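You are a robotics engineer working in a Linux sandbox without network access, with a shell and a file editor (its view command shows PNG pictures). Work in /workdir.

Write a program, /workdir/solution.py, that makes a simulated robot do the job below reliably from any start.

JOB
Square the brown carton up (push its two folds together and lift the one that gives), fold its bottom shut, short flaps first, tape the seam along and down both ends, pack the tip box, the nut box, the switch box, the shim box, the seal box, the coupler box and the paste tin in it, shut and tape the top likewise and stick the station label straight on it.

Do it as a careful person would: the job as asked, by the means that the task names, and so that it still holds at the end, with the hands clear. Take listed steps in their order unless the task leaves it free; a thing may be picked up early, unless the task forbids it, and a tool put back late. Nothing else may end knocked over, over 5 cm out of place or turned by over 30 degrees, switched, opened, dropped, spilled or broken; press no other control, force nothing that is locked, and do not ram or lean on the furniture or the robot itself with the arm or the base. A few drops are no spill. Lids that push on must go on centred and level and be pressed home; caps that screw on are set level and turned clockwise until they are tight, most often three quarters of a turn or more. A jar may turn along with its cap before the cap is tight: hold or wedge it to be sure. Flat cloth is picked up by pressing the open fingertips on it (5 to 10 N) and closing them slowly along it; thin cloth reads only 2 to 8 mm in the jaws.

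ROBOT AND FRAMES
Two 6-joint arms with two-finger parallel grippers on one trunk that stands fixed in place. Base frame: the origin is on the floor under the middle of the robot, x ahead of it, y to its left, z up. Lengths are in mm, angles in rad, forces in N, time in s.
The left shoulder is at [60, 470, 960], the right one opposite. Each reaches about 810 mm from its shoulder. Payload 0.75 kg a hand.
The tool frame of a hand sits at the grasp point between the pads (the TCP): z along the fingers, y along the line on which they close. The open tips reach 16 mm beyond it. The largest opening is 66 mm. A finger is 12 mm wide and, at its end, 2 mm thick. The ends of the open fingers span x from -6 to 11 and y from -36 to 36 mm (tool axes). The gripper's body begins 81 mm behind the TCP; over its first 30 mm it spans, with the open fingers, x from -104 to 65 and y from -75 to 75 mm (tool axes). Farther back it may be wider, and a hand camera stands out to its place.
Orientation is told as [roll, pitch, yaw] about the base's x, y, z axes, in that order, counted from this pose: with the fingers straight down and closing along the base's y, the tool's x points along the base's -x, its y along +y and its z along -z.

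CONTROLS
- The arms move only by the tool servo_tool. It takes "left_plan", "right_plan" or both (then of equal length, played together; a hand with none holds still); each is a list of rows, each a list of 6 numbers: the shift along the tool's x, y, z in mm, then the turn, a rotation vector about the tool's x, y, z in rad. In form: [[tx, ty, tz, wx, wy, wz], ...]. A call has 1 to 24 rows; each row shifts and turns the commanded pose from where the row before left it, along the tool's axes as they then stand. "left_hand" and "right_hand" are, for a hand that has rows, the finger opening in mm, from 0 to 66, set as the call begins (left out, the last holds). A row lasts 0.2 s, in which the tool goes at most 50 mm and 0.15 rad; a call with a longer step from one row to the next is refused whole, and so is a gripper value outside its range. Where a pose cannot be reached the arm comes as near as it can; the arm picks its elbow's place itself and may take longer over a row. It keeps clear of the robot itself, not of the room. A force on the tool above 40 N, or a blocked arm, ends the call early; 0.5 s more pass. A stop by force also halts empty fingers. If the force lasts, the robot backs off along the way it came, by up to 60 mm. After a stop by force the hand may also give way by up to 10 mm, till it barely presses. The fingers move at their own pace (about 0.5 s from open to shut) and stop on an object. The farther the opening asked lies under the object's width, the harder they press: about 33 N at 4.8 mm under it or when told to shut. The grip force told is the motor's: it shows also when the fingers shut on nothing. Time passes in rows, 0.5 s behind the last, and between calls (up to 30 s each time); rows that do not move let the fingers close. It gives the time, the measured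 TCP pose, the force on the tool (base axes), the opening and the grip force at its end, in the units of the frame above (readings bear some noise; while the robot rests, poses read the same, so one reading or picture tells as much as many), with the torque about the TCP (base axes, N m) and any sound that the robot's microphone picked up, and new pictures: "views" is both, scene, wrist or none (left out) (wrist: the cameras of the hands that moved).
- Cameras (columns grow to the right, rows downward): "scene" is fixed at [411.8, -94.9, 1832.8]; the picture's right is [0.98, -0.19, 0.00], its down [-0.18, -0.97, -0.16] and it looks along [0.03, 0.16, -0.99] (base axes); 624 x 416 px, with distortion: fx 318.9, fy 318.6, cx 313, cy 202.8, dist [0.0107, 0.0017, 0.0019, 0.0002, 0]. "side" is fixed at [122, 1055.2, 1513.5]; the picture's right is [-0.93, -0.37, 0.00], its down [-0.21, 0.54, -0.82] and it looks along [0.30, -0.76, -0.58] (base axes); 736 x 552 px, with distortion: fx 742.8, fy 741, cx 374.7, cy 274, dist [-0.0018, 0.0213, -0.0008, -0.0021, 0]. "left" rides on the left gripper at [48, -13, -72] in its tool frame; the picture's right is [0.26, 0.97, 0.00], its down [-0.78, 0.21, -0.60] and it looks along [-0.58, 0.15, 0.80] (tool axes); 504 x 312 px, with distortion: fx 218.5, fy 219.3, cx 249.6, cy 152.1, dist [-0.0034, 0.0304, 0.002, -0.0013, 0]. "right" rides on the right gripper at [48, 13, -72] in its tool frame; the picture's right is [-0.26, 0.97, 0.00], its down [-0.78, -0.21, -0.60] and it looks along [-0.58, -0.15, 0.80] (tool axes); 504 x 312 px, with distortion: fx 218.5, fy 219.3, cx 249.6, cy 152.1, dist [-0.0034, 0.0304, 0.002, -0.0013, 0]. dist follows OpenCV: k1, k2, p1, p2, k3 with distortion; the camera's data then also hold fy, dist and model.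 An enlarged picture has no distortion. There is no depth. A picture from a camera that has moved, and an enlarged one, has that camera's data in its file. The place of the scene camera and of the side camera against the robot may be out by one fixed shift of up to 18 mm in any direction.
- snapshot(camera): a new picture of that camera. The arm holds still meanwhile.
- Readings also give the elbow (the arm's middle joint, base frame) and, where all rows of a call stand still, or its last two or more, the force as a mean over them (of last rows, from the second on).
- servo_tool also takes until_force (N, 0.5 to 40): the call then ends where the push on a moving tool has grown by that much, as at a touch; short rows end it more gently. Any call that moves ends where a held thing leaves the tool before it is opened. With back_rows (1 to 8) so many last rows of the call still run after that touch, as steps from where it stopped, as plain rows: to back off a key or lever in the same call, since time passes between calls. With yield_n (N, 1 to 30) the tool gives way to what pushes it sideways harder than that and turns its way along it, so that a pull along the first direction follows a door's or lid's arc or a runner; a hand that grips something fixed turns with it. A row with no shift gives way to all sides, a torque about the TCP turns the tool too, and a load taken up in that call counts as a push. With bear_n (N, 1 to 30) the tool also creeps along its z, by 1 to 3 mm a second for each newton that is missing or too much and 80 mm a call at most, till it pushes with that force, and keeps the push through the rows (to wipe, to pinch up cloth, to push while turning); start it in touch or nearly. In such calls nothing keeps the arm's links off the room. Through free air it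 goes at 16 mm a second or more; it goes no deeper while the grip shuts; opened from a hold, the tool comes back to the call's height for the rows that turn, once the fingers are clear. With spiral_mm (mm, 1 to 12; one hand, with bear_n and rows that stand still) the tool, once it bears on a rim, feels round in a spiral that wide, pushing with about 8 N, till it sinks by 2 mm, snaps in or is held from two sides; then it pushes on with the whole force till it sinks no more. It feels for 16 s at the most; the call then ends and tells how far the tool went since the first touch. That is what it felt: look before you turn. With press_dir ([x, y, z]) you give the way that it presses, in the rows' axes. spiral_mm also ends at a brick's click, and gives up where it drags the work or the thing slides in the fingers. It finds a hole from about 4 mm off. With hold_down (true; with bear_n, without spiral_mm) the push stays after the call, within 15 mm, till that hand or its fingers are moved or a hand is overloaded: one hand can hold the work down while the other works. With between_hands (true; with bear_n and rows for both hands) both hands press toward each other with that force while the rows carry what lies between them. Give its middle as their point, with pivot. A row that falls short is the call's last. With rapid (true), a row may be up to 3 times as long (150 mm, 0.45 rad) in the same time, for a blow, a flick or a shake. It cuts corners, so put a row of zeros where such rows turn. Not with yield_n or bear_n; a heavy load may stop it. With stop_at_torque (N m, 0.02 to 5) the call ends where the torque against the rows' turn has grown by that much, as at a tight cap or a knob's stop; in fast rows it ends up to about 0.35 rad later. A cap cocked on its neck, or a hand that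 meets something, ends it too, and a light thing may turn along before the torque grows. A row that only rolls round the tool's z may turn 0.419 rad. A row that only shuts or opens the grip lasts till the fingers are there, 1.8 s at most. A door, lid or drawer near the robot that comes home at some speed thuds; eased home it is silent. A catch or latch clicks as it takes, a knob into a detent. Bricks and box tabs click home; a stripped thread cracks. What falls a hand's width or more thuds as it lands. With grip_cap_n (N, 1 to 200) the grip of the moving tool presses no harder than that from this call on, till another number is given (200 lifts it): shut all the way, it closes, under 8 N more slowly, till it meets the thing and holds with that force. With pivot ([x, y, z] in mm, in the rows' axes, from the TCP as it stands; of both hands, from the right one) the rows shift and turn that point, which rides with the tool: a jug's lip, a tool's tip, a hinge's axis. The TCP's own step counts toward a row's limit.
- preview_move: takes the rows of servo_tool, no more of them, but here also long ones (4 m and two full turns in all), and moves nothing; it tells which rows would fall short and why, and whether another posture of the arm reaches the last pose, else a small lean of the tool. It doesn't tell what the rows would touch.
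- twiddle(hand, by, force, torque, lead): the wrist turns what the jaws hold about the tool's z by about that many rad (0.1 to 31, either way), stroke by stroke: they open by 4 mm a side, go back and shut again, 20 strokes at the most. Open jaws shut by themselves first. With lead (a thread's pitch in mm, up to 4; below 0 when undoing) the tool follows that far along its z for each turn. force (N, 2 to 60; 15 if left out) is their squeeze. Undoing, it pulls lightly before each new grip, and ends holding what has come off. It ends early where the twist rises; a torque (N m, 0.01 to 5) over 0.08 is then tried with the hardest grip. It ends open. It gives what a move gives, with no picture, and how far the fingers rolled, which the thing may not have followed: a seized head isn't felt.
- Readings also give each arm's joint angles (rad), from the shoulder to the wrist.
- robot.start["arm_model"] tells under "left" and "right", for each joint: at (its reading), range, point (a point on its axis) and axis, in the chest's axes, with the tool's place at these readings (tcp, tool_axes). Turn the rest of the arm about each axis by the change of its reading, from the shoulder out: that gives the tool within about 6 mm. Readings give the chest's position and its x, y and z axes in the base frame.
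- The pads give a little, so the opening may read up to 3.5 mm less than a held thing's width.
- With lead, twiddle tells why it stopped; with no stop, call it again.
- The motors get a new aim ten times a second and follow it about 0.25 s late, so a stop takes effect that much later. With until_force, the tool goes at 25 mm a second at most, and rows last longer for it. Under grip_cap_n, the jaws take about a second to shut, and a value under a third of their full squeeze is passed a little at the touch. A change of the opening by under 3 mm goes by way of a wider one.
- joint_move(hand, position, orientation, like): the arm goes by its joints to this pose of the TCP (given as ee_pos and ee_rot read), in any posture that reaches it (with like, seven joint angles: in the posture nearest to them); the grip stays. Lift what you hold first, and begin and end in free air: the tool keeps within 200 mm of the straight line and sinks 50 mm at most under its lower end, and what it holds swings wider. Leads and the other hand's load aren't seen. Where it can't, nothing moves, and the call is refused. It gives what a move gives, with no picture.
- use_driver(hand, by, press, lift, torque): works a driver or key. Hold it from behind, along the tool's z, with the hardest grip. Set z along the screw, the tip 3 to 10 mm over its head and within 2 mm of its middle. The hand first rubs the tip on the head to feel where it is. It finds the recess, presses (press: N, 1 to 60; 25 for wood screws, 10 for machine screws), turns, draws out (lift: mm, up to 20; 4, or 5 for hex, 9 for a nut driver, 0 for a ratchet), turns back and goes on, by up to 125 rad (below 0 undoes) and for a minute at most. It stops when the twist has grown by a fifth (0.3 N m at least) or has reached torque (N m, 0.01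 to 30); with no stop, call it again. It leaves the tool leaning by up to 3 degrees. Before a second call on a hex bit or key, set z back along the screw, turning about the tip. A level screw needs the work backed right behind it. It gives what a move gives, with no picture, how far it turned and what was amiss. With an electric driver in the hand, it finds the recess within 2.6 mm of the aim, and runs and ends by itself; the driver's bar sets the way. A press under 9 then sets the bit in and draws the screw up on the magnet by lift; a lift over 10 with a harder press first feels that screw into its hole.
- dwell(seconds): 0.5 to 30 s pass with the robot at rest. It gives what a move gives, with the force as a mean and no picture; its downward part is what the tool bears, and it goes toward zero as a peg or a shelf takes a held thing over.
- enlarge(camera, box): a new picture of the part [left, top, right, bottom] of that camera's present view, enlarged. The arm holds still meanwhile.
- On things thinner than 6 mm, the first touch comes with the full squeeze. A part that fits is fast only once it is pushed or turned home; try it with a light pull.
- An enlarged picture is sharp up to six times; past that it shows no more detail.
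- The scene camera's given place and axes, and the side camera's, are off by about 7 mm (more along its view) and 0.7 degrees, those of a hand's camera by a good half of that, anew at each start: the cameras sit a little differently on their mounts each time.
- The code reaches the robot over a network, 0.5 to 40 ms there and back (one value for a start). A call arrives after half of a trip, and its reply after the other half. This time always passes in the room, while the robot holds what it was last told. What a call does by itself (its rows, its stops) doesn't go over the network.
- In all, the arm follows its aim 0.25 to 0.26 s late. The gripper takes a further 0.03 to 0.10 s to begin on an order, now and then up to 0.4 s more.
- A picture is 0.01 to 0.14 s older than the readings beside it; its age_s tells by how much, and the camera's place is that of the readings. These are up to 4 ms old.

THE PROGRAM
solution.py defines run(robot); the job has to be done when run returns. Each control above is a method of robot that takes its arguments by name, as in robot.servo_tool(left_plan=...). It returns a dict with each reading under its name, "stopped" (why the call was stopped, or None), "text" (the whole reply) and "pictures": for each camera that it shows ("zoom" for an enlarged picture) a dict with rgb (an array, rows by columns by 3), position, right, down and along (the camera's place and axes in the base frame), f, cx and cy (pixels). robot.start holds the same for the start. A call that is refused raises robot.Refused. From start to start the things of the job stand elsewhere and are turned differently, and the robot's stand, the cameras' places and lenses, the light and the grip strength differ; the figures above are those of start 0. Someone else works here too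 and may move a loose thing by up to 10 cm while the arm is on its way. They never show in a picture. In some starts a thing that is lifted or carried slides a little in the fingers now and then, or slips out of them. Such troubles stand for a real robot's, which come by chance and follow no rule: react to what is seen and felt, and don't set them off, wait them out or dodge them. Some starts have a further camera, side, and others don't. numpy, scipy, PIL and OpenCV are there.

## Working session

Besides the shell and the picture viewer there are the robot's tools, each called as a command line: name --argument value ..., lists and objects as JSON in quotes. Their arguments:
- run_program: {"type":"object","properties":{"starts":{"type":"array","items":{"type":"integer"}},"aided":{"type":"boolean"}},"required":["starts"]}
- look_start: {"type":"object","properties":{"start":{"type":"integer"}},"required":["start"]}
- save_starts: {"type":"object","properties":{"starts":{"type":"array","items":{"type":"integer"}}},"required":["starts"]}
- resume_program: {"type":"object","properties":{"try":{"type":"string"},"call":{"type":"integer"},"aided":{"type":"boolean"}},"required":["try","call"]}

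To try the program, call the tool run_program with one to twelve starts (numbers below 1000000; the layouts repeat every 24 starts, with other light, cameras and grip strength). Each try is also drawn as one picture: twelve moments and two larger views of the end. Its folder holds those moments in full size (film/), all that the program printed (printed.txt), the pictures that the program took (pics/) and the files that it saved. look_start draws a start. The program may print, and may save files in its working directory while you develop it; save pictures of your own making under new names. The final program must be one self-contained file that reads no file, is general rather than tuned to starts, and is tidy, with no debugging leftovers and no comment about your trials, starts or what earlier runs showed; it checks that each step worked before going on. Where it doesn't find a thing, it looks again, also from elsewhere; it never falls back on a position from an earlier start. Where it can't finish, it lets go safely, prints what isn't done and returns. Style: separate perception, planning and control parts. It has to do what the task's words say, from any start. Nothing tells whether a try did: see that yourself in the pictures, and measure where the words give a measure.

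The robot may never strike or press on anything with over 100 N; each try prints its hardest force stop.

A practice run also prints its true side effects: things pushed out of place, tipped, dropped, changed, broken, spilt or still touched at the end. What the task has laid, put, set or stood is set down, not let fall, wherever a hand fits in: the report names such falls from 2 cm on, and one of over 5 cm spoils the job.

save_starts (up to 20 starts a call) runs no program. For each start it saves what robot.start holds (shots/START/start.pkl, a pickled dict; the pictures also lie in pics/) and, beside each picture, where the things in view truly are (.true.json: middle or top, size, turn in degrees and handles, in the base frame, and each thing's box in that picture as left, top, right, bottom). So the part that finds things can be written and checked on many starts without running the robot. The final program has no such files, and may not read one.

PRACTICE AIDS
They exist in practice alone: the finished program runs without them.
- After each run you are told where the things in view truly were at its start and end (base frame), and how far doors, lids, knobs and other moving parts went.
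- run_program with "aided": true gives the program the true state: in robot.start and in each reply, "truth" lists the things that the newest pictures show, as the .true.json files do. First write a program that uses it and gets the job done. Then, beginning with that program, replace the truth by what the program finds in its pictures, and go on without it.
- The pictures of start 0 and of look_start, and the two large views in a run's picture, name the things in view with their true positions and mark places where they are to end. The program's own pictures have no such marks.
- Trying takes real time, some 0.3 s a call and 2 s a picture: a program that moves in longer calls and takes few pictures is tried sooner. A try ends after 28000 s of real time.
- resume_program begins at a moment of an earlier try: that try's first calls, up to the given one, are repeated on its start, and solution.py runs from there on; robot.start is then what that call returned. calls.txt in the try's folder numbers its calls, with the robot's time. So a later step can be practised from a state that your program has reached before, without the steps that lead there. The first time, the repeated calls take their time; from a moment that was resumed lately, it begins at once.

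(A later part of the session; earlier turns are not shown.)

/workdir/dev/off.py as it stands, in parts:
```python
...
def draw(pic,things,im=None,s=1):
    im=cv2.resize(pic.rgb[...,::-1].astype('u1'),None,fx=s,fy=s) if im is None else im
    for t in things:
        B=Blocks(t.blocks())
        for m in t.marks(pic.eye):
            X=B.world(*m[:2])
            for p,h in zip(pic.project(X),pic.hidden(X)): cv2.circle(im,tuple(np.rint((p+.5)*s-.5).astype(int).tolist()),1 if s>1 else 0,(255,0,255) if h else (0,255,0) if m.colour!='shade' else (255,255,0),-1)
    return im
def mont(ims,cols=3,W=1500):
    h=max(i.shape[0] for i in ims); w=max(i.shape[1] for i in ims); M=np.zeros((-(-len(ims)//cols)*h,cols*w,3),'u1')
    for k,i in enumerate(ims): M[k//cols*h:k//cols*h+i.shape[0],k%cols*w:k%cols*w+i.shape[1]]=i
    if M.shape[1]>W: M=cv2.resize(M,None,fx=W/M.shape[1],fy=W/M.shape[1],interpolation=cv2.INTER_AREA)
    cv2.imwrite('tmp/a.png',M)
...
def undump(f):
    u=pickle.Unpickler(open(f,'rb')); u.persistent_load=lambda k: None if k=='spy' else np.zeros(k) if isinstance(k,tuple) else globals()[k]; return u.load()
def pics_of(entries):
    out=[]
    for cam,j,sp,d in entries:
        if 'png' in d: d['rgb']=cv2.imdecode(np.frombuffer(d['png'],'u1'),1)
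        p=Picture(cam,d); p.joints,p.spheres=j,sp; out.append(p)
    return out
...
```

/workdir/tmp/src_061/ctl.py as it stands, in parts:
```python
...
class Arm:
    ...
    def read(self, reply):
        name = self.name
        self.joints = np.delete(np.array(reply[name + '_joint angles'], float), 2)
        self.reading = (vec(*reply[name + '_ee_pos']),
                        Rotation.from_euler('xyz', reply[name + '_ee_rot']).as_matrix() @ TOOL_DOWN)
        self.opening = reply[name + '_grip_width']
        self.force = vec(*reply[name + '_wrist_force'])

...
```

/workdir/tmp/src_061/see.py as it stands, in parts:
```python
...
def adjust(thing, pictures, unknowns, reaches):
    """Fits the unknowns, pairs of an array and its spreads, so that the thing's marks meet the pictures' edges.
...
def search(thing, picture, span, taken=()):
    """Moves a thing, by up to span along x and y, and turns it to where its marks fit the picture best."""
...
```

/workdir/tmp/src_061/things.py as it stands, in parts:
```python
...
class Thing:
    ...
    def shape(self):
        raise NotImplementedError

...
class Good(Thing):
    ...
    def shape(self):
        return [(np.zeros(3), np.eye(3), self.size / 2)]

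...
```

View /workdir/tmp/a.png

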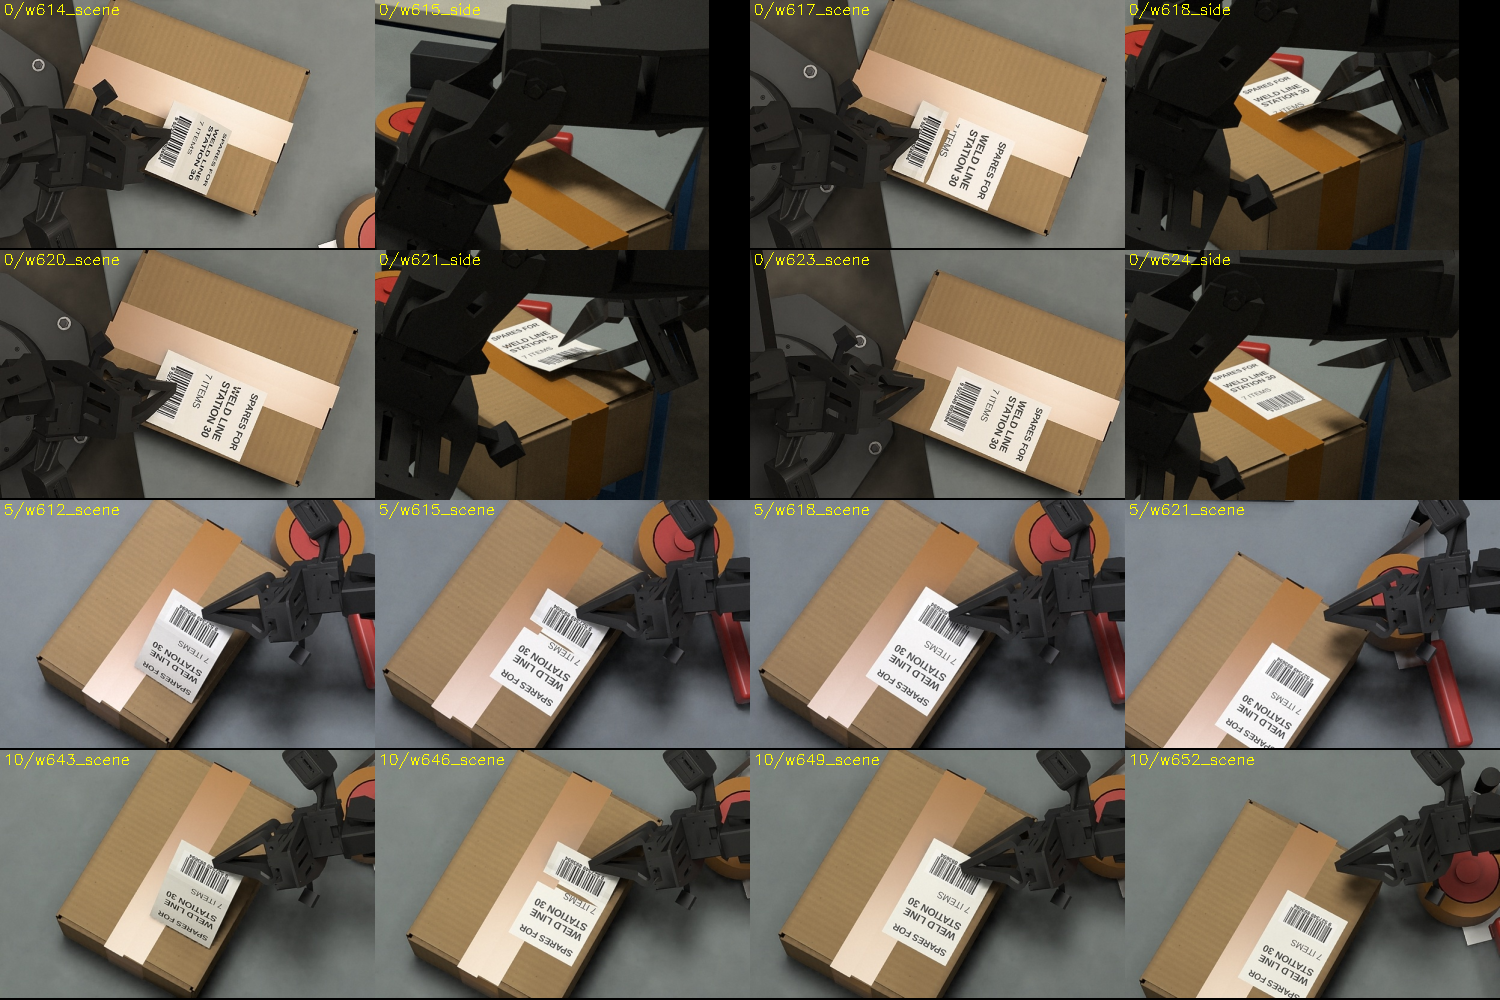

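```bash
cd /workdir && ls runs/061_start5/film runs/061_start0/film | tr '\n' ' '; ls runs/061_start5/pics | tail -12 | tr '\n' ' '; python3 - <<'E'
import cv2,glob,numpy as np
fs=[sorted(glob.glob(f'runs/061_start{s}/film/*'))[-1] for s in (0,5,10)]
for f in fs: print(f,cv2.imread(f).shape)
E
./dl 061_start5 600 660 170 | head -60
```

```text
runs/061_start0/film: 00_0s.png 01_38s.png 02_82s.png 03_125s.png 04_174s.png 05_244s.png 06_336s.png 07_463s.png 08_636s.png 09_744s.png 10_873s.png 11_1004s.png  runs/061_start5/film: 00_0s.png 01_37s.png 02_81s.png 03_119s.png 04_179s.png 05_252s.png 06_317s.png 07_437s.png 08_607s.png 09_754s.png 10_885s.png 11_1018s.png 684_zoom.json 684_zoom.png 704_zoom.json 704_zoom.png 705_zoom.json 705_zoom.png 706_zoom.json 706_zoom.png 708_zoom.json 708_zoom.png 709_zoom.json 709_zoom.png runs/061_start0/film/11_1004s.png (400, 640, 3)
runs/061_start5/film/11_1018s.png (400, 640, 3)
runs/061_start10/film/11_1047s.png (400, 640, 3)
[600 956s] see carton True 0.95 107 [385 -69.1 146 89 0 90 90 90 90] ERR None
[600 956s] plan right -3.18 ('pinch_label', {'askew': 0, 'roll': 90, 'pitch': 42}, ([1.3, 0.2, 2.8, -1 , 1 , -2.2])) 0.0s slack 0.24 q3@5/12 step 0.20 room (-44, 0, 'sph4
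[600 956s] plan right 0.53 ('pinch_label', {'askew': 0, 'roll': -90, 'pitch': 42}, ([1.3, 0.2, 2.8, -1 , 1 , 1])) 0.0s slack 0.24 q3@5/12 step 0.20 room (-7, 1, 'sph34@[1
[600 956s] plan right 0.98 ('lay_label', {'askew': 0, 'roll': -90, 'spin': 180, 'side': 1, 'pitch': 35}, ([1.3, 0.5, 1.4, 0.9, 1.6, 0.4])) 0.0s slack 0.44 q2@8/9 step 0.0
[600 956s] plan right -inf None 0.0s None
[600 956s] plan right -inf None 0.0s None
[600 956s] plan right -1.17 ('pinch_label', {'askew': -20, 'roll': 90, 'pitch': 42}, ([1.1, 0 , 2.6, 0.8, 1.2, -2.3])) 0.0s slack 0.45 q6@11/12 step 0.10 room (-16, 0, 's
[600 956s] plan right 0.60 ('pinch_label', {'askew': -20, 'roll': -90, 'pitch': 42}, ([1.1, 0 , 2.6, 0.8, 1.2, 0.8])) 0.0s slack 0.50 q3@3/12 step 0.10 room (-8, 1, 'sph4
[600 956s] plan right -inf None 0.0s None
[600 956s] plan right -inf None 0.0s None
[600 956s] plan right 0.66 ('pinch_label', {'askew': -35, 'roll': 90, 'pitch': 42}, ([1.1, 0.2, 2.4, 0.7, 1.3, -2.4])) 0.0s slack 0.44 q6@11/12 step 0.08 room (-9, 1, 'sp
[600 956s] plan right 0.51 ('pinch_label', {'askew': -35, 'roll': -90, 'pitch': 42}, ([1.1, 0.2, 2.4, 0.7, 1.3, 0.7])) 0.0s slack 0.68 q3@2/12 step 0.08 room (-7, 1, 'sph
[600 956s] plan right 0.66 ('lay_label', {'askew': -35, 'roll': -90, 'spin': 0, 'side': 1, 'pitch': 42}, ([0.5, 0.2, 1.9, 1.1, 1 , 2.4])) 0.0s slack 0.66 q2@8/9 step 0.07
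[600 956s] plan right -inf None 0.0s None
[600 956s] plan right -inf None 0.0s None
[600 956s] plan right 0.40 ('pinch_label', {'askew': -50, 'roll': 90, 'pitch': 42}, ([1 , 0.4, 2.3, 0.6, 1.5, -2.5])) 0.0s slack 0.43 q6@11/12 step 0.07 room (3, 1, 'sph2
[600 956s] plan right 0.41 ('lay_label', {'askew': -50, 'roll': 90, 'spin': 0, 'side': 1, 'pitch': 42}, ([0.5, 0.1, 2.1, 1.5, 0.8, -1.1])) 0.1s slack 0.71 q2@8/9 step 0.0
[600 956s] plan right 0.98 ('pinch_label', {'askew': -50, 'roll': -90, 'pitch': 35}, ([1 , 0.4, 2.3, 0.6, 1.5, 0.8])) 0.0s slack 0.53 q5@11/12 step 0.08 room (10, 2, 'sph
[600 956s] plan right 0.24 ('lay_label', {'askew': -50, 'roll': -90, 'spin': 0, 'side': 1, 'pitch': 42}, ([0.5, 0.1, 2.1, 1.5, 0.8, 2])) 0.1s slack 0.71 q2@8/9 step 0.09 
[600 956s] plan right -3.12 ('pinch_label', {'askew': 65, 'roll': 90, 'pitch': 42}, ([-1.2, 0.4, 3 , 1.3, 1.2, -1.2])) 0.0s slack 0.06 q3@0/12 step 0.21 room (-44, 0, 'sp
[600 956s] plan right -3.13 ('pinch_label', {'askew': 65, 'roll': -90, 'pitch': 42}, ([-1.2, 0.4, 3 , 1.3, 1.2, 1.9])) 0.0s slack 0.06 q3@0/12 step 0.21 room (-44, 0, 'sp
[600 956s] plan right 0.95 ('pinch_label', {'askew': -65, 'roll': 90, 'pitch': 35}, ([0.9, 0.5, 2.1, 0.5, 1.7, -2.4])) 0.0s slack 0.37 q5@11/12 step 0.07 room (10, 2, 'sp
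[600 956s] plan right 0.25 ('lay_label', {'askew': -65, 'roll': 90, 'spin': 0, 'side': 1, 'pitch': 42}, ([0.6, 0.1, 2.3, 2 , 0.8, -1.6])) 0.1s slack 0.70 q2@8/9 step 0.09
[600 956s] plan right -1.20 ('pinch_label', {'askew': -65, 'roll': -90, 'pitch': 42}, ([0.9, 0.5, 2.1, 0.5, 1.7, 0.7])) 0.0s slack 0.38 q5@11/12 step 0.07 room (-16, 2, '
[600 956s] pair 0.40 0.41 [-50, 90, 0, 1, 42]
[601 959s] mv r [343 -555 1069] give [-1 -1 -3] F [-3 0 -3] g30 C 0
[603 962s] see station label True 0.96 26 [323.8 -452.3 -29.6] ERR [-4.2 -1.3 0.4]
[604 964s] mv r [286 -431 816] give [-1 0 1] F [-3 -3 4] g30 C [391 -68 146 88 0 _ _ 90 90]
[605 965s] mv r [284 -430 818] give [-2 1 3] F [-6 2 12] g11 C [391 -68 146 88 0 _ _ 90 90]
[606 967s] mv r [275 -424 826] give [6 -3 6] F [7 -2 6] g4 C [391 -68 146 88 0 _ _ 90 90]
[607 969s] mv r [269 -419 925] give [0 2 0] F [-1 -1 -6] g0 C [391 -68 146 88 0 _ _ 90 90]
[610 974s] see carton True 0.97 92 [384.8 -69.1 146 88.8 0 90 90 90 90] ERR [-6.1 0.9 0.3 0.4 0 0.3 0 0.1 0]
[613 977s] mv r [361 -104 933] give [1 1 -2] F [1 -1 3] g0 C [391 -68 146 88 0 90 90 90 90]
[616 980s] mv r [393 -127 864] give [-1 2 6] F [-9 -6 10] g1 C [391 -68 146 88 0 90 _ 90 90]
[619 982s] mv r [393 -126 865] give [-2 2 6] F [-1 0 0] g20 C [391 -68 146 88 0 90 _ 90 90]
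[622 986s] mv r [431 -152 924] give [2 0 -1] F [1 1 -5] g20 C [391 -69 146 88 0 90 _ 90 90]
[625 987s] STEP 25 pressing the label down
[627 989s] see station label True 1.00 40 [354 -101.3 146.4] ERR [-5 0.3 0.4]
[627 989s] plan right 0.98 ('dab_label', {'spin': 0, 'lean': 0}, ([0.9, 0.4, 1.4, 0 , 1.2, -1.6])) 0.0s slack 0.69 q2@9/10 step 0.05 room (28, 1, 'sph12@[324 -45 880]')
[628 990s] mv r [344 -556 1070] give [-1 0 -2] F [1 1 2] g40 C 0
[630 994s] mv r [353 -101 851] give [-1 0 0] F [0 1 4] g40 C [391 -69 146 88 0 90 90 90 90]
[631 995s] mv r [354 -100 846] give [0 1 4] F [0 3 15] g41 C [391 -69 146 88 0 90 90 90 90]
[632 996s] mv r [354 -101 863] give [0 1 -1] F [1 1 -5] g40 C [391 -69 146 88 0 90 90 90 90]
[633 998s] mv r [332 -88 849] give [-2 1 -1] F [0 2 3] g40 C [391 -69 146 88 0 90 90 90 90]
[634 999s] mv r [333 -87 845] give [-2 1 4] F [2 3 15] g41 C [391 -69 146 88 0 90 90 90 90]
[635 1000s] mv r [333 -87 864] give [-2 2 0] F [0 1 -5] g40 C [391 -68 146 88 0 90 90 90 90]
[636 1002s] mv r [316 -76 849] give [0 0 -1] F [0 1 3] g40 C [391 -68 146 88 0 90 90 90 _]
[637 1003s] mv r [316 -75 846] give [0 1 4] F [2 3 15] g41 C [391 -69 146 88 0 90 90 90 _]
[638 1004s] mv r [316 -75 865] give [1 1 0] F [1 1 -6] g40 C [391 -68 146 88 0 90 90 90 90]
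[639 1006s] mv r [374 -115 848] give [1 -1 -2] F [0 1 3] g40 C [391 -69 146 88 0 90 90 90 90]
[640 1008s] mv r [374 -114 845] give [1 0 4] F [-3 -4 13] g41 C [391 -69 146 88 0 90 90 90 90]
[641 1009s] mv r [375 -114 864] give [1 0 0] F [0 1 -6] g40 C [391 -69 146 88 0 90 90 90 90]
[642 1010s] mv r [392 -126 850] give [0 0 -1] F [0 0 3] g40 C [391 -68 146 88 0 90 90 90 90]
[643 1012s] mv r [392 -127 845] give [0 0 4] F [1 1 12] g40 C [391 -69 146 88 0 90 _ 90 90]
[644 1013s] mv r [392 -127 864] give [0 0 -1] F [0 0 -5] g40 C [391 -68 146 88 0 90 90 90 90]
[645 1015s] mv r [394 -126 923] give [2 1 -2] F [1 1 -5] g40 C [391 -68 146 88 0 90 90 90 90]
[647 1017s] see station label True 1.00 40 [353.9 -101.2 146.4] ERR [-5.1 0.2 0.4]
[650] PRINT OK t=1018 real=1541
```

```bash
cd /workdir && python3 - <<'E'
import cv2,glob,numpy as np
I=[cv2.imread(f'runs/061_start{s}/film.png') for s in (0,5,10)]
print(I[0].shape)
h=I[0].shape[0]
M=np.vstack([i[int(h*0.58):] for i in I]); s=1400/M.shape[1]
cv2.imwrite('tmp/a.png',cv2.resize(M,None,fx=s,fy=s,interpolation=cv2.INTER_AREA))
E
```

```text
(1000, 1280, 3)
```

View /workdir/tmp/a.png

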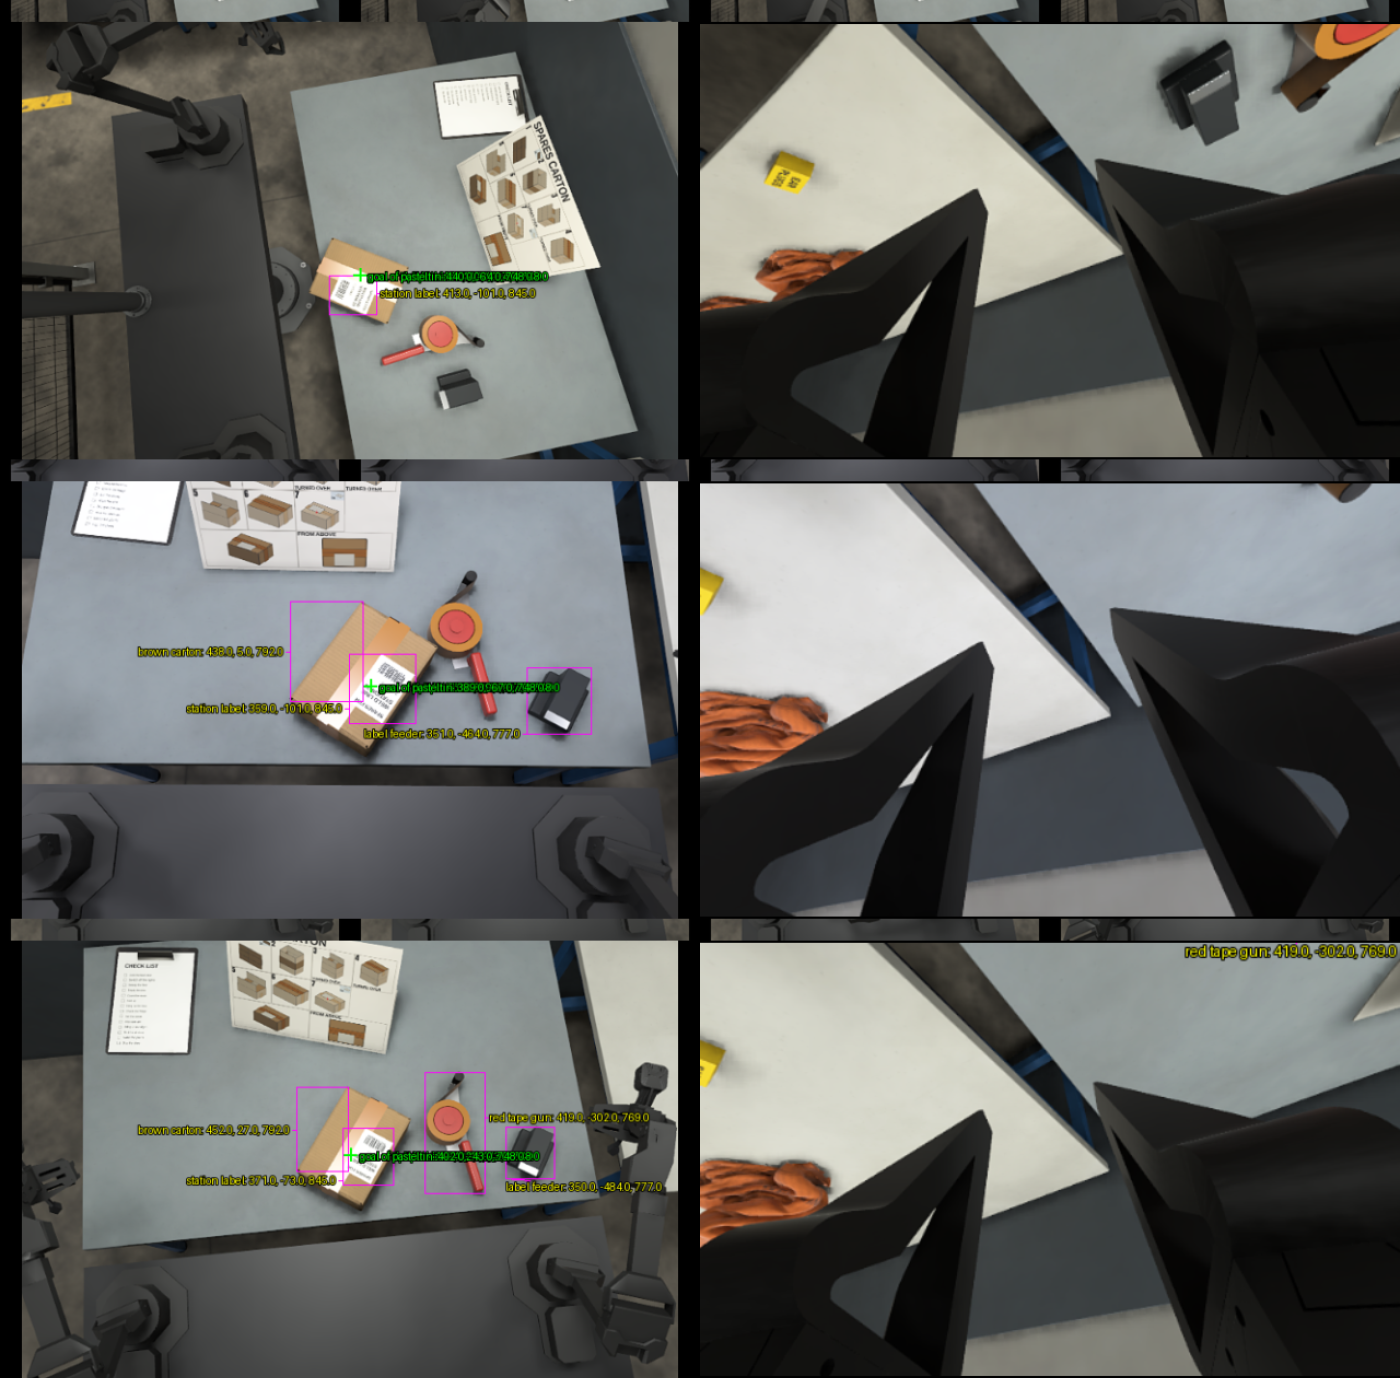

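```bash
cd /workdir && grep -n "STEP 16" runs/061_start13/dev.txt; ./dl 061_start13 415 470 175 | grep -v "plan left" | sed -n 1,48p; for s in 0 5 10 6; do grep "see carton" runs/061_start$s/dev.txt | sed 's/  */ /g' | awk 'NR==12||NR==34||NR==35||NR==36' | cut -c1-150; done
```

```text
371:[417 643s] STEP 16 packing the coupler box
[415 640s] mv l [315 67 762] give [0 -1 -1] F [8 -8 -4] g53 C [367 66 91 88 0 _ _ 1 _]
[416 642s] mv l [321 67 975] give [-1 -1 1] F [1 -1 -5] g53 C [367 66 91 88 0 0 0 1 0]
[417 643s] STEP 16 packing the coupler box
[418 645s] mv l [321 66 977] give [0 -1 3] F [5 -3 -3] g58 C [367 66 91 88 0 0 0 1 0]
[421 649s] see coupler box True 1.00 36 [457.5 410.8 -93.1] ERR [0.5 0.8 0.1]
[422 651s] mv l [458 410 751] give [0 0 -1] F [2 -1 2] g58 C [367 66 91 88 0 0 0 _ _]
[423 652s] mv l [458 411 750] give [0 0 -2] F [-3 2 5] g39 C [367 66 91 88 0 0 0 _ _]
[424 655s] !! ['stopped in row 6 (left hand): the held thing left the tool; the commanded pose is now the measured one']
[424 655s] mv l [459 410 822] give [0 0 0] F [2 -1 1] g0 C [367 66 91 88 0 0 0 _ _]
[424] PRINT While packing the coupler box: a move ended early (stopped in row 6 (left hand): the held thing left the tool; the commanded pose is now the measured one)
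[425 656s] mv l [459 410 822] give [0 0 0] F [-2 0 0] g0 C [367 66 91 88 0 0 0 _ _]
[426 657s] mv l [459 410 822] give [0 0 0] F [-3 1 1] g14 C [367 66 91 88 0 0 0 _ _]
[427 657s] mv r [337 -555 1067] give [0 0 0] F [-1 0 -3] g56 C [367 66 91 88 0 0 0 _ _]
[428 657s] see carton True 1.00 129 [365.7 67.9 90.7 87.9 0 1.6 1.3 1 0] ERR [-1.5 1.9 0.4 0.5 0.1 1.4 1.3 _ _]
[429 661s] mv l [460 410 822] give [1 0 0] F [0 0 0] g58 C [367 66 91 88 0 0 0 _ _]
[431 662s] see coupler box True 1.00 35 [455.3 409.1 -102.5] ERR [0.7 1.1 0.5]
[431] PRINT While packing the coupler box: the coupler box has been moved
[432 662s] mv l [456 412 817] give [-1 1 -2] F [1 0 3] g58 C [367 66 91 88 0 0 0 _ _]
[433 663s] mv r [338 -555 1068] give [0 0 1] F [-1 0 -1] g56 C [367 66 91 88 0 0 0 _ _]
[434 663s] see carton True 1.00 129 [365.7 67.9 90.7 87.9 0 1.6 1.3 1 0] ERR [-1.5 1.8 0.4 0.5 0.1 1.4 1.3 _ _]
[436 666s] see coupler box True 1.00 36 [455.1 408.9 -102.5] ERR [0.9 0.9 0.5]
[437 667s] mv l [455 410 751] give [0 1 -1] F [1 0 3] g58 C [367 66 91 88 0 0 0 _ _]
[438 669s] mv l [455 409 751] give [0 0 -1] F [0 0 3] g39 C [367 66 91 88 0 0 0 _ _]
[439 670s] mv l [456 410 822] give [1 1 1] F [3 -1 -6] g39 C [367 66 91 88 0 0 0 _ _]
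[440 670s] see carton True 1.00 129 [365.7 67.9 90.7 87.9 0 1.6 1.3 1 0] ERR [-1.5 1.8 0.4 0.5 0.1 1.4 1.3 _ _]
[441 675s] !! ['heard: thud', 'stopped (left hand): the held thing left the tool; the commanded pose is now the measured one']
[441] PRINT While packing the coupler box: a move ended early (stopped (left hand): the held thing left the tool; the commanded pose is now the measured one)
[442 675s] mv l [400 96 1114] give [1 1 0] F [-4 6 -4] g0 C [367 66 91 88 0 0 0 1 0]
[443 677s] mv l [400 96 1113] give [1 1 -1] F [0 0 2] g14 C [367 66 91 88 0 0 0 1 0]
[444 678s] mv r [337 -555 1068] give [0 0 0] F [-2 0 -2] g56 C [367 66 91 88 0 0 0 1 0]
[445 678s] see carton True 1.00 110 [365.6 67.8 90.7 87.8 0 1.5 1.2 1.2 0.2] ERR [-1.7 1.7 0.3 0.6 0.1 1.3 1.2 0.1 0.2]
[445] PRINT While packing the coupler box: the left hand has no room to work
[446 680s] mv l [400 96 1114] give [1 1 0] F [0 -1 0] g14 C [367 66 91 88 0 0 0 1 0]
[447 681s] mv r [337 -555 1068] give [0 0 0] F [-2 0 -1] g56 C [367 66 91 88 0 0 0 1 0]
[448 681s] see carton True 1.00 110 [365.6 67.8 90.7 87.8 0 1.5 1.3 1.2 0.1] ERR [-1.7 1.6 0.3 0.6 0.1 1.3 1.3 0.1 0.1]
[448] PRINT While packing the coupler box: the left hand has no room to work
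[448 681s] Traceback (most recent call last):
 File "solution.py", line 2141, in run
 log('STEP',i,name); job.attempt(name,step) if RETRY else step()
 ~~~~~~~~~~~^^^^^^^^^^^
 File "solution.py", line 1376, in attempt
 raise Failed(name)
<run_path>.Failed: packing the coupler box

[448] PRINT FAIL 16 packing the coupler box Failed('packing the coupler box') line ['attempt:1376'] call 448
[180 267s] see carton True 0.95 93 [445.8 -67.4 148.6 89.3 0. 39.1 90. 90. 90. ] ERR [ 1. 2.2 0.5 0.2 0.1 0. 0.1 -0.2 0.1]
[468 706s] see carton True 0.85 116 [418.9 66.5 92.2 91. 0. 1.5 2. 1.4 -0.5] ERR [ 0.9 3.4 0.3 0.2 -0. nan 2. nan -0.5]
[475 723s] see carton True 0.79 181 [419.5 65.5 92.3 91.2 0. 0.7 78. 2.5 75.2] ERR [-0.5 2.6 0. 0.4 -0. -0.3 1.1 1.6 1.2]
[484 741s] see carton True 0.89 134 [422. 65.8 92.3 90.4 0. 2.1 78. 1.2 75.2] ERR [ 2. 2.9 -0.1 -0.4 -0.1 nan 1.1 nan 1.2]
[137 193s] see carton True 0.95 204 [403. 35.1 92.1 89.9 0. 0.2 2. -0.3 0.6] ERR [-4.5 0.1 0. -0.1 0.1 nan 0.8 nan 0.6]
[428 663s] see carton True 1.00 147 [367.1 66.9 90.4 87.9 0. 1.9 1.1 1.2 0. ] ERR [-5.1 0.6 -0.5 -0.5 0. 0.9 1.1 nan nan]
[431 667s] see carton True 0.98 117 [367.1 67.1 90.2 87.7 0. 1.4 1.2 1.1 -0.1] ERR [-4.9 0.8 -0.6 -0.7 -0. 0.4 1.2 0.4 -0.1]
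[450 694s] see carton True 1.00 147 [367.6 66.3 90.5 88. 0. 2. 1.1 1.2 0. ] ERR [-4.9 0.5 -0.2 -0.4 -0.1 1. 1.1 nan nan]
[160 232s] see carton True 0.95 225 [387.3 -59.7 149.9 93.1 0. 0.7 77.5 -0.7 76.8] ERR [-1.8 -2.6 -0. 0.8 0.1 nan 4. nan 2.1]
[461 696s] see carton True 0.97 106 [370.4 67.4 90.9 88.6 0. 1. 1.4 0.6 -0.2] ERR [-0.2 -1.6 -0.7 -0.2 0. 0.7 1.4 -0.5 -0.2]
[480 723s] see carton True 1.00 130 [371.4 66.3 90.7 88.6 0. 1.1 1.2 0.6 -0.1] ERR [-0. -1.7 -0.8 -0.2 -0. 0.8 1.2 nan nan]
[483 728s] see carton True 0.99 96 [371.3 66.4 90.6 88.6 0. 0.9 1.7 0.6 -0.2] ERR [-0.3 -1.6 -0.9 -0.2 0. 0.6 1.7 -0.5 -0.2]
[180 271s] see carton True 0.90 94 [397.9 -59.5 153.7 92. 0. 40. 90. 90. 90. ] ERR [ 3.3 -1.2 -0.4 0.3 0. 0.6 0.1 -0.2 0.1]
[464 712s] see carton True 0.98 101 [370.2 63.2 90.2 87.8 0. 1.4 1.8 1.3 -0.5] ERR [ 5.2 0.2 -0.7 -0.4 -0. 0.7 1.8 1. -0.5]
[482 738s] see carton True 0.99 132 [376.2 61.3 90.6 88. 0. 1.7 1.8 1.7 -0.7] ERR [ 4.8 0.8 -0.6 -0.2 -0.1 nan 1.8 1.4 -0.7]
[489 755s] see carton True 0.81 166 [375.8 59.4 90.5 88.1 0. 1.5 67.4 0.5 74.8] ERR [ 4.4 -1. -0.7 -0.1 -0. 0.8 -9.8 0.2 0.8]
```

```bash
cd /workdir && ./dl 061_start6 496 535 200 | grep -v "mv [lr] .*g0 C" | head -30; ./dl 061_start6 496 512 200 | grep "mv" | head -14; for s in 0 5 10; do grep -A12 "STEP 19" runs/061_start$s/dev.txt | sed 's/  */ /g; s/\. / /g' | grep -E "plan|mv" | sed -n '1,2p;6,8p' | cut -c1-215; done
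```

```text
[499 768s] see carton True 0.99 136 [376.2 59.6 90.5 88.2 0 1.7 67.4 0.3 74.8] ERR [4.8 0.9 0.6 0 0.1 _ -9.8 _ 0.8]
[506 784s] see carton True 0.80 173 [376 59.4 90.5 88.3 0 1.5 75.8 0.7 76.6] ERR [4.7 -1.1 0.7 0.1 0 0.8 -2.7 0.4 0.8]
[507 787s] STEP 19 turning the carton to the tape gun
[507 787s] carry [390 -60 150] {'force': 10}
[507 787s] plan left 0.06 ('touch_wall', {'spin': 180, 'out': 35, 'first': 0, 'last': 0}, ([0.4, 0.3, 2.1, -2.2, 0.7, 1.1])) 2.1s slack 0.69 q2@17/20 step 0.59 room (6, 9, 'sph48@[187 42 853]')
[510 797s] swing left [0.28, 0.35, 2.02, 0.33, 0.43, 0.48] [0.13, 0.61, 1.94, -1.27, 0.09, 0.31] (1,) True
[511 799s] swing left [0.14, 0.6, 1.95, -1.27, 0.11, 0.3] [0.01, 0.87, 1.86, -2.22, 0.24, 1.09] (1,) True
[512 801s] plan right 0.71 ('touch_wall', {'spin': 180, 'out': 35, 'first': 0, 'last': 20}, ([0.7, 0.5, 1.9, 0.9, 0.6, 1.6])) 0.5s slack 0.21 q2@19/20 step 0.11 room (11, 8, 'sph13@[503 -150 832]')
[516 808s] see carton True 0.99 136 [376.4 59.6 90.5 88.1 0 1.7 75.8 0.2 76.6] ERR [4.9 0.9 0.7 0.1 0.1 _ -2.7 _ 0.8]
[521 817s] !! ["left hand out of reach, approached as far as the arm can: row 2 (row 2: the arm can't take that pose from this posture; short by 7.0 mm and 0.052 rad)"]
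[521] PRINT While turning the carton to the tape gun: a move ended early (out of reach)
[523 819s] mv l [314 105 803] give [0 -1 0] F [-8 13 4] g14 C [381 1 117 88 0 _ 78 _ 77]
[524 821s] mv l [302 123 864] give [6 -12 12] F [3 -5 -3] g14 C [368 21 117 88 0 _ 78 _ 77]
[525 822s] mv l [282 152 912] give [4 -12 10] F [5 -6 -3] g14 C [368 21 117 88 0 _ 78 _ 77]
[526 824s] mv l [261 184 958] give [2 -9 7] F [0 -1 -4] g14 C [368 21 117 88 0 _ _ _ 77]
[528 827s] mv r [439 -94 806] give [-14 17 2] F [0 0 1] g14 C [368 21 117 88 0 _ _ _ 77]
[529 827s] see carton True 1.00 137 [372.9 20.4 117.3 88.1 0 1.6 75.8 0.8 76.6] ERR [4.5 0.7 0.2 0.1 0 _ _ _ 0.6]
[529 827s] carry [390 -60 150] {'force': 10}
[529 827s] plan left 0.55 ('touch_wall', {'spin': 180, 'out': 35, 'first': 20, 'last': 0}, ([1.1, 0.2, 2.4, -1.9, 0.4, 1.7])) 2.3s slack 0.69 q3@0/14 step 0.28 room (6, 9, 'sph48@[187 42 853]')
[533 840s] plan right 0.73 ('touch_wall', {'spin': 180, 'out': 35, 'first': 0, 'last': 20}, ([0.5, 0.7, 1.4, 0.7, 1.1, 1.3])) 0.3s slack 0.21 q2@13/14 step 0.10 room (11, 8, 'sph13@[503 -150 832]')
[497 767s] mv r [375 -33 896] give [-1 -1 0] F [4 4 -3] g0 C [371 60 91 88 0 1 77 0 74]
[500 771s] mv l [377 134 872] give [0 -1 -1] F [-6 4 1] g0 r [376 -15 873] give [0 0 0] F [-5 -6 2] g0 C [371 60 91 88 0 1 77 0 74]
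[501 774s] mv l [373 150 827] give [-3 -6 1] F [-5 -1 5] g0 r [371 -30 828] give [-5 7 2] F [-6 -2 6] g0 C [371 60 91 88 0 _ 130 _ 127]
[503 784s] mv l [378 151 896] give [2 -1 0] F [7 -5 -4] g0 r [376 -32 895] give [0 2 -1] F [7 7 -3] g0 C [371 60 91 88 0 1 78 0 77]
[476 726s] plan left 0.89 ('touch_wall', {'spin': 180, 'out': 60, 'first': 0, 'last': 0}, array([ 0.2, 0.5, 2.1, -1.7, -1 , 0.6])) 0.1s slack 0.56 q2@17/20 step 0.26 room (11, 10, 'sph48@[206 60 827.]')
[480 736s] plan right 0.40 ('touch_wall', {'spin': 180, 'out': 35, 'first': 0, 'last': 40}, array([0.6, 0.6, 1.7, 0.8, 0.7, 1.6])) 0.2s slack 0.17 q2@19/20 step 0.12 room (6, 9, 'sph44@[ 645 -253 818.]')
[488 748s] mv l [360 113 801.] give [-5 1 -4.] F [-1 7 -9.] g0 r [ 496 -106 804.] give [-1 2 -1.] F [ -4 -12 2.] g0 C [421 2 120 91 -0 nan 77 nan 74.]
[489 751s] mv l [334 7 800.] give [ 4 4 -2.] F [-12 14 5.] g0 r [ 554 -125 803.] give [ 2 -1 1.] F [ 8 -6 2.] g0 C [436 -64 147 91 0 nan 77 nan 74.]
[490 752s] mv l [333 6 801.] give [ 3 2 -1.] F [-2 10 5.] g0 r [ 553 -126 801.] give [ 1 -1 -1.] F [-6 -2 3.] g0 C [437 -65 147 91 -0 nan 77 nan 74.]
[479 745s] plan left -0.29 ('touch_wall', {'spin': 180, 'out': 45, 'first': 0, 'last': -20}, array([ 0.3, 0.3, 2.2, -1.9, -0.8, 0.8])) 1.8s slack 0.73 q2@17/20 step 0.30 room (-2, 9, 'sph48@[193 67 835.]')
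[482 755s] plan right 0.73 ('touch_wall', {'spin': 180, 'out': 35, 'first': 0, 'last': 20}, array([0.7, 0.4, 1.9, 0.9, 0.6, 1.5])) 0.5s slack 0.22 q2@19/20 step 0.11 room (11, 8, 'sph13@[ 503 -150 832.]')
[490 769s] mv l [311 115 802.] give [-6 2 -3.] F [-5 10 2.] g0 r [ 443 -104 804.] give [-3 5 -1.] F [ -5 -12 1.] g0 C [373 2 116 88 0 nan 73 nan 73.]
[491 771s] mv l [279 6 801.] give [ 0 1 -1.] F [-11 14 6.] g0 r [ 502 -124 800.] give [-0 0 -3.] F [ -4 -11 2.] g0 C [389 -67 145 88 0 nan 73 nan 73.]
[492 773s] mv l [278 4 802.] give [-1 -1 -0.] F [-2 5 2.] g0 r [ 502 -125 799.] give [ 0 -1 -3.] F [-2 0 2.] g0 C [389 -68 145 88 0 nan 73 nan 73.]
[509 774s] plan left 0.16 ('touch_wall', {'spin': 180, 'out': 35, 'first': 0, 'last': 0}, array([ 0.4, 0.3, 2.2, -2.2, -0.7, 1.2])) 2.1s slack 0.68 q2@17/20 step 0.42 room (6, 9, 'sph48@[187 42 853.]')
[512 785s] plan right 0.71 ('touch_wall', {'spin': 0, 'out': 35, 'first': 0, 'last': 20}, array([ 0.7, 0.5, 1.8, 0.9, 0.6, -1.6])) 0.6s slack 0.20 q2@19/20 step 0.11 room (8, 7, 'sph14@[ 481 -144 835.]')
[520 797s] mv l [315 114 803.] give [-1 -0 -2.] F [-8 15 5.] g0 r [ 443 -106 804.] give [-4 3 -1.] F [ -4 -12 2.] g0 C [384 8 115 89 0 nan 76 nan 76.]
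[521 800s] mv l [281 8 800.] give [ 3 4 -2.] F [-9 14 4.] g0 r [ 498 -123 800.] give [-4 1 -2.] F [ -3 -10 4.] g0 C [398 -46 143 89 0 nan 76 nan 76.]
[522 801s] mv l [277 4 801.] give [-1 -1 -1.] F [-3 6 1.] g0 r [ 497 -124 800.] give [-4 1 -3.] F [-6 -4 2.] g0 C [398 -46 143 89 0 nan 76 nan 76.]
```

```bash
cd /workdir && ./tl 061_start10 | sed 's/ | /\n/g' | awk '{printf "%s %s %s %s %s %s%s|", $1,$2,$4,$7,$10,$11,$12}' | cut -c1-3800; echo; ./tl 061_start5 | sed 's/ | /\n/g' | awk '{printf "%s %s %s %s %s %s%s|", $1,$2,$4,$7,$10,$11,$12}' | cut -c1-2000
```

```text
207 -158 -47 F0.3 1) |209 -132 -46 F0.3 -2) |210 -131 -43 F3.9 -3) RIP|211 -131 -44 F4.9 -4) |212 -131 -44 F6.0 -5) |213 -131 -28 F7.4 -5) RIP|214 -132 -18 F5.6 -6) RIP|215 -132 -15 F5.1 -3) |216 -130 -19 F5.8 -6) |217 -123 7 F5.8 8) RIP|218 -128 4 F0.3 11) SNAP,RIP|219 -129 3 F0.3 9) |221 -129 2 F0.3 9) |222 -154 -48 F0.4 -5) SNAP|223 -154 -48 F0.4 -5) |225 -132 -48 F0.0 -1) |226 -132 -47 F4.1 -2) RIP|227 -131 -48 F4.8 -3) |228 -132 -47 F6.0 -5) |229 -132 -28 F6.9 -2) RIP|230 -133 -25 F6.2 -6) |231 -127 4 F4.6 8) RIP|232 -132 -22 F6.2 -5) RIP|233 -131 -14 F0.1 -3) |234 -108 14 F0.4 -1) |235 -109 10 F0.4 2) RIP|236 -107 11 F0.7 0) |237 -64 11 F1.5 0) RIP|238 8 12 F1.9 2) RIP,RIP|247 66 10 F0.7 -1) RIP|248 112 10 F1.2 -1) RIP,RIP|249 149 11 F0.2 -4) |250 140 -15 F0.4 -7) |251 137 -10 F4.1 -8) RIP|252 136 -11 F5.5 -10) |253 137 -12 F5.9 -13) |254 137 -18 F6.5 -12) |255 140 -32 F5.8 -9) RIP|256 138 -48 F6.1 -9) RIP|257 152 -65 F0.2 -3) |258 152 -65 F0.2 -3) |260 -141 -53 F0.2 -6) SNAP|571 -157 -46 F0.2 0) |573 -133 -42 F0.4 1) |574 -131 -46 F4.0 -2) RIP|575 -131 -46 F5.4 -4) |576 -132 -44 F6.2 -4) |577 -130 -28 F7.2 -3) RIP|578 -131 -20 F5.8 -4) RIP|579 -128 2 F5.1 5) RIP|580 -132 -16 F5.8 -3) |581 -132 -11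 F0.4 -2) |582 -110 13 F0.2 -4) |583 -108 10 F0.2 -1) RIP|584 -107 10 F0.7 1) |585 -61 11 F1.1 0) RIP|586 7 11 F1.4 1) RIP,RIP|594 67 10 F0.7 0) RIP,RIP|595 114 11 F0.6 0) RIP|596 148 12 F0.4 -2) |597 144 -15 F0.5 -4) |598 137 -11 F4.0 -7) RIP|599 137 -10 F5.5 -10) |600 139 -9 F5.9 -11) |601 136 -13 F6.2 -6) |602 138 -34 F6.4 -7) RIP|603 137 -48 F6.8 -8) RIP|604 153 -64 F0.4 -2) |605 153 -64 F0.4 -2) |607 -138 -45 F0.4 -2) SNAP|     |

217 -157 -43 F0.5 -3) |219 -135 -47 F0.1 -1) |220 -131 -49 F3.0 -3) |221 -130 -47 F6.3 -4) RIP|222 -131 -32 F7.4 -3) RIP|223 -132 -22 F5.8 -5) |224 -132 -7 F6.3 -3) RIP|225 -131 -13 F0.3 -3) |226 -107 12 F0.6 -3) |227 -106 11 F0.5 2) RIP|228 -105 11 F0.3 0) |229 -62 11 F1.5 0) RIP|230 8 11 F1.2 1) RIP,RIP|239 66 11 F0.7 0) RIP|240 112 10 F1.3 1) RIP,RIP|241 146 12 F0.1 -2) |242 139 -15 F0.3 -6) |243 139 -14 F3.5 -9) RIP|244 138 -8 F6.7 -12) |245 137 -18 F6.4 -9) |246 138 -33 F6.2 -9) RIP|247 138 -46 F6.9 -7) RIP|248 147 -62 F0.1 -3) |249 148 -63 F0.1 -3) |251 -145 -48 F0.6 -2) SNAP|541 -156 -44 F0.0 -1) |543 -132 -48 F0.5 -1) |544 -131 -49 F3.3 -1) |545 -131 -50 F6.4 -2) RIP|546 -131 -33 F6.9 0) RIP|547 -130 -26 F6.1 -3) |548 -132 -9 F5.9 0) RIP|549 -133 -14 F0.3 -2) |550 -106 11 F0.3 -1) RIP|551 -108 10 F0.3 4) |552 -105 11 F0.8 -1) |553 -65 11 F1.9 1) RIP|554 11 12 F0.9 1) RIP,RIP|563 68 11 F1.0 -1) RIP,RIP|564 116 10 F0.4 1) RIP|565 146 11 F0.2 -4) |566 140 -14 F0.4 -4) |567 136 -13 F4.2 -9) RIP|568 138 -10 F6.5 -11) |569 136 -15 F6.0 -7) |570 137 -32 F6.3 -9) RIP|571 137 -46 F6.8 -8) RIP|572 145 -60 F0.5 -1) |573 145 -60 F0.5 -1) |575 -141 -51 F0.6 -4) SNAP|     |
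```

```bash
cd /workdir && grep -H "see .* False" runs/061_start*/dev.txt | sed 's/  */ /g' | cut -c1-190; cat dev/off.py; cat dev/drypatch.py; cat tmp/ed.py
```

```text
runs/061_start1/dev.txt:[193 290s] see carton False 0.49 43 [396. -60. 153.3 89.4 0. 90. 90. 90. 90. ] ERR [ 3. 5.3 -0.2 -0.2 0. -0.3 0. -0.3 0. ]
runs/061_start13/dev.txt:[378 589s] see paste tin False 0.53 19 [538.1 332.5 11.3] ERR [0.1 2.5 0. ]
# offline helpers
import json,glob,time,sys,os
exec(''.join(open(f).read() for f in('src/geo.py','src/ctl.py','src/things.py','src/see.py','src/plan.py','src/job.py','dev/dbg.py','dev/truth.py') if os.path.exists(f)))
def load(f):
    p=json.load(open(f+'.json')); p['rgb']=cv2.imread(f+'.png')[:,:,::-1].copy(); return p
def draw(pic,things,im=None,s=1):
    im=cv2.resize(pic.rgb[...,::-1].astype('u1'),None,fx=s,fy=s) if im is None else im
    for t in things:
        B=Blocks(t.blocks())
        for m in t.marks(pic.eye):
            X=B.world(*m[:2])
            for p,h in zip(pic.project(X),pic.hidden(X)): cv2.circle(im,tuple(np.rint((p+.5)*s-.5).astype(int).tolist()),1 if s>1 else 0,(255,0,255) if h else (0,255,0) if m.colour!='shade' else (255,255,0),-1)
    return im
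def mont(ims,cols=3,W=1500):
    h=max(i.shape[0] for i in ims); w=max(i.shape[1] for i in ims); M=np.zeros((-(-len(ims)//cols)*h,cols*w,3),'u1')
    for k,i in enumerate(ims): M[k//cols*h:k//cols*h+i.shape[0],k%cols*w:k%cols*w+i.shape[1]]=i
    if M.shape[1]>W: M=cv2.resize(M,None,fx=W/M.shape[1],fy=W/M.shape[1],interpolation=cv2.INTER_AREA)
    cv2.imwrite('tmp/a.png',M)
import io
def undump(f):
    u=pickle.Unpickler(open(f,'rb')); u.persistent_load=lambda k: None if k=='spy' else np.zeros(k) if isinstance(k,tuple) else globals()[k]; return u.load()
def pics_of(entries):
    out=[]
    for cam,j,sp,d in entries:
        if 'png' in d: d['rgb']=cv2.imdecode(np.frombuffer(d['png'],'u1'),1)
        p=Picture(cam,d); p.joints,p.spheres=j,sp; out.append(p)
    return out
if os.path.exists('tmp/a.png'): os.remove('tmp/a.png')
_g=Rig.grip
def _grip(s,arm,opening,**k):
    _g(s,arm,opening,**k)
    if opening==0:
        import inspect; L=inspect.currentframe().f_back.f_locals
        s.robot.r.A[arm.name].opening=arm.opening=L['good'].size[1]-1 if 'good' in L else 22 if 'gun' in L else 3
Rig.grip=_grip
Rig.bear=lambda *a:None
def sub(f,old,new,n=1):
    p=f if '/' in f else f'src/{f}.py'; s=open(p).read(); assert s.count(old)>=1,(f,old[:60]); assert n==0 or s.count(old)==n,(f,old[:60],s.count(old)); open(p,'w').write(s.replace(old,new))
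def between(f,a,b,new):
    p=f if '/' in f else f'src/{f}.py'; s=open(p).read(); i=s.index(a); j=s.index(b,i) if b else len(s); open(p,'w').write(s[:i]+new+s[j:])
def add(f,new):
    p=f'src/{f}.py'; s=open(p).read().rstrip('\n'); open(p,'w').write(s+'\n\n\n'+new.strip('\n')+'\n\n\n')
```

```bash
cd /workdir && cat > tmp/t1.py <<'E'
exec(open('dev/off.py').read())
ims=[]
for f in ('runs/061_start1/see193.pkl','runs/061_start13/see378.pkl'):
    t,a,k,tr,E=undump(f); P=pics_of(E)
    t0=copy.deepcopy(t); ims.append(draw(P[0],[t]))
    search(t,P[0],110); print(t.state-t0.state, adjust(t,P,[(t.state,t.spreads)],t.REACHES), t.state-tr); ims.append(draw(P[0],[t]))
    t=t0; print(adjust(t,P,[(t.state,t.spreads)],t.REACHES), t.state-tr)
mont(ims,4)
E
python3 tmp/t1.py
```

```text
[0. 0. 3. 0. 0. 0. 0. 0. 0.] (np.float64(0.48863636363636365), np.int64(43)) [ 1.6  4.2  2.6  2.2  0.  -0.3  0.  -0.3  0. ]
(np.float64(0.48863636363636365), np.int64(43)) [ 1.6  4.2  2.6  2.2  0.  -0.3  0.  -0.3  0. ]
[-2. -2.  0.] (np.float64(0.5277777777777778), np.int64(19)) [-1.2  0.3 -1.7]
(np.float64(0.5277777777777778), np.int64(19)) [-1.2  0.3 -2. ]
```

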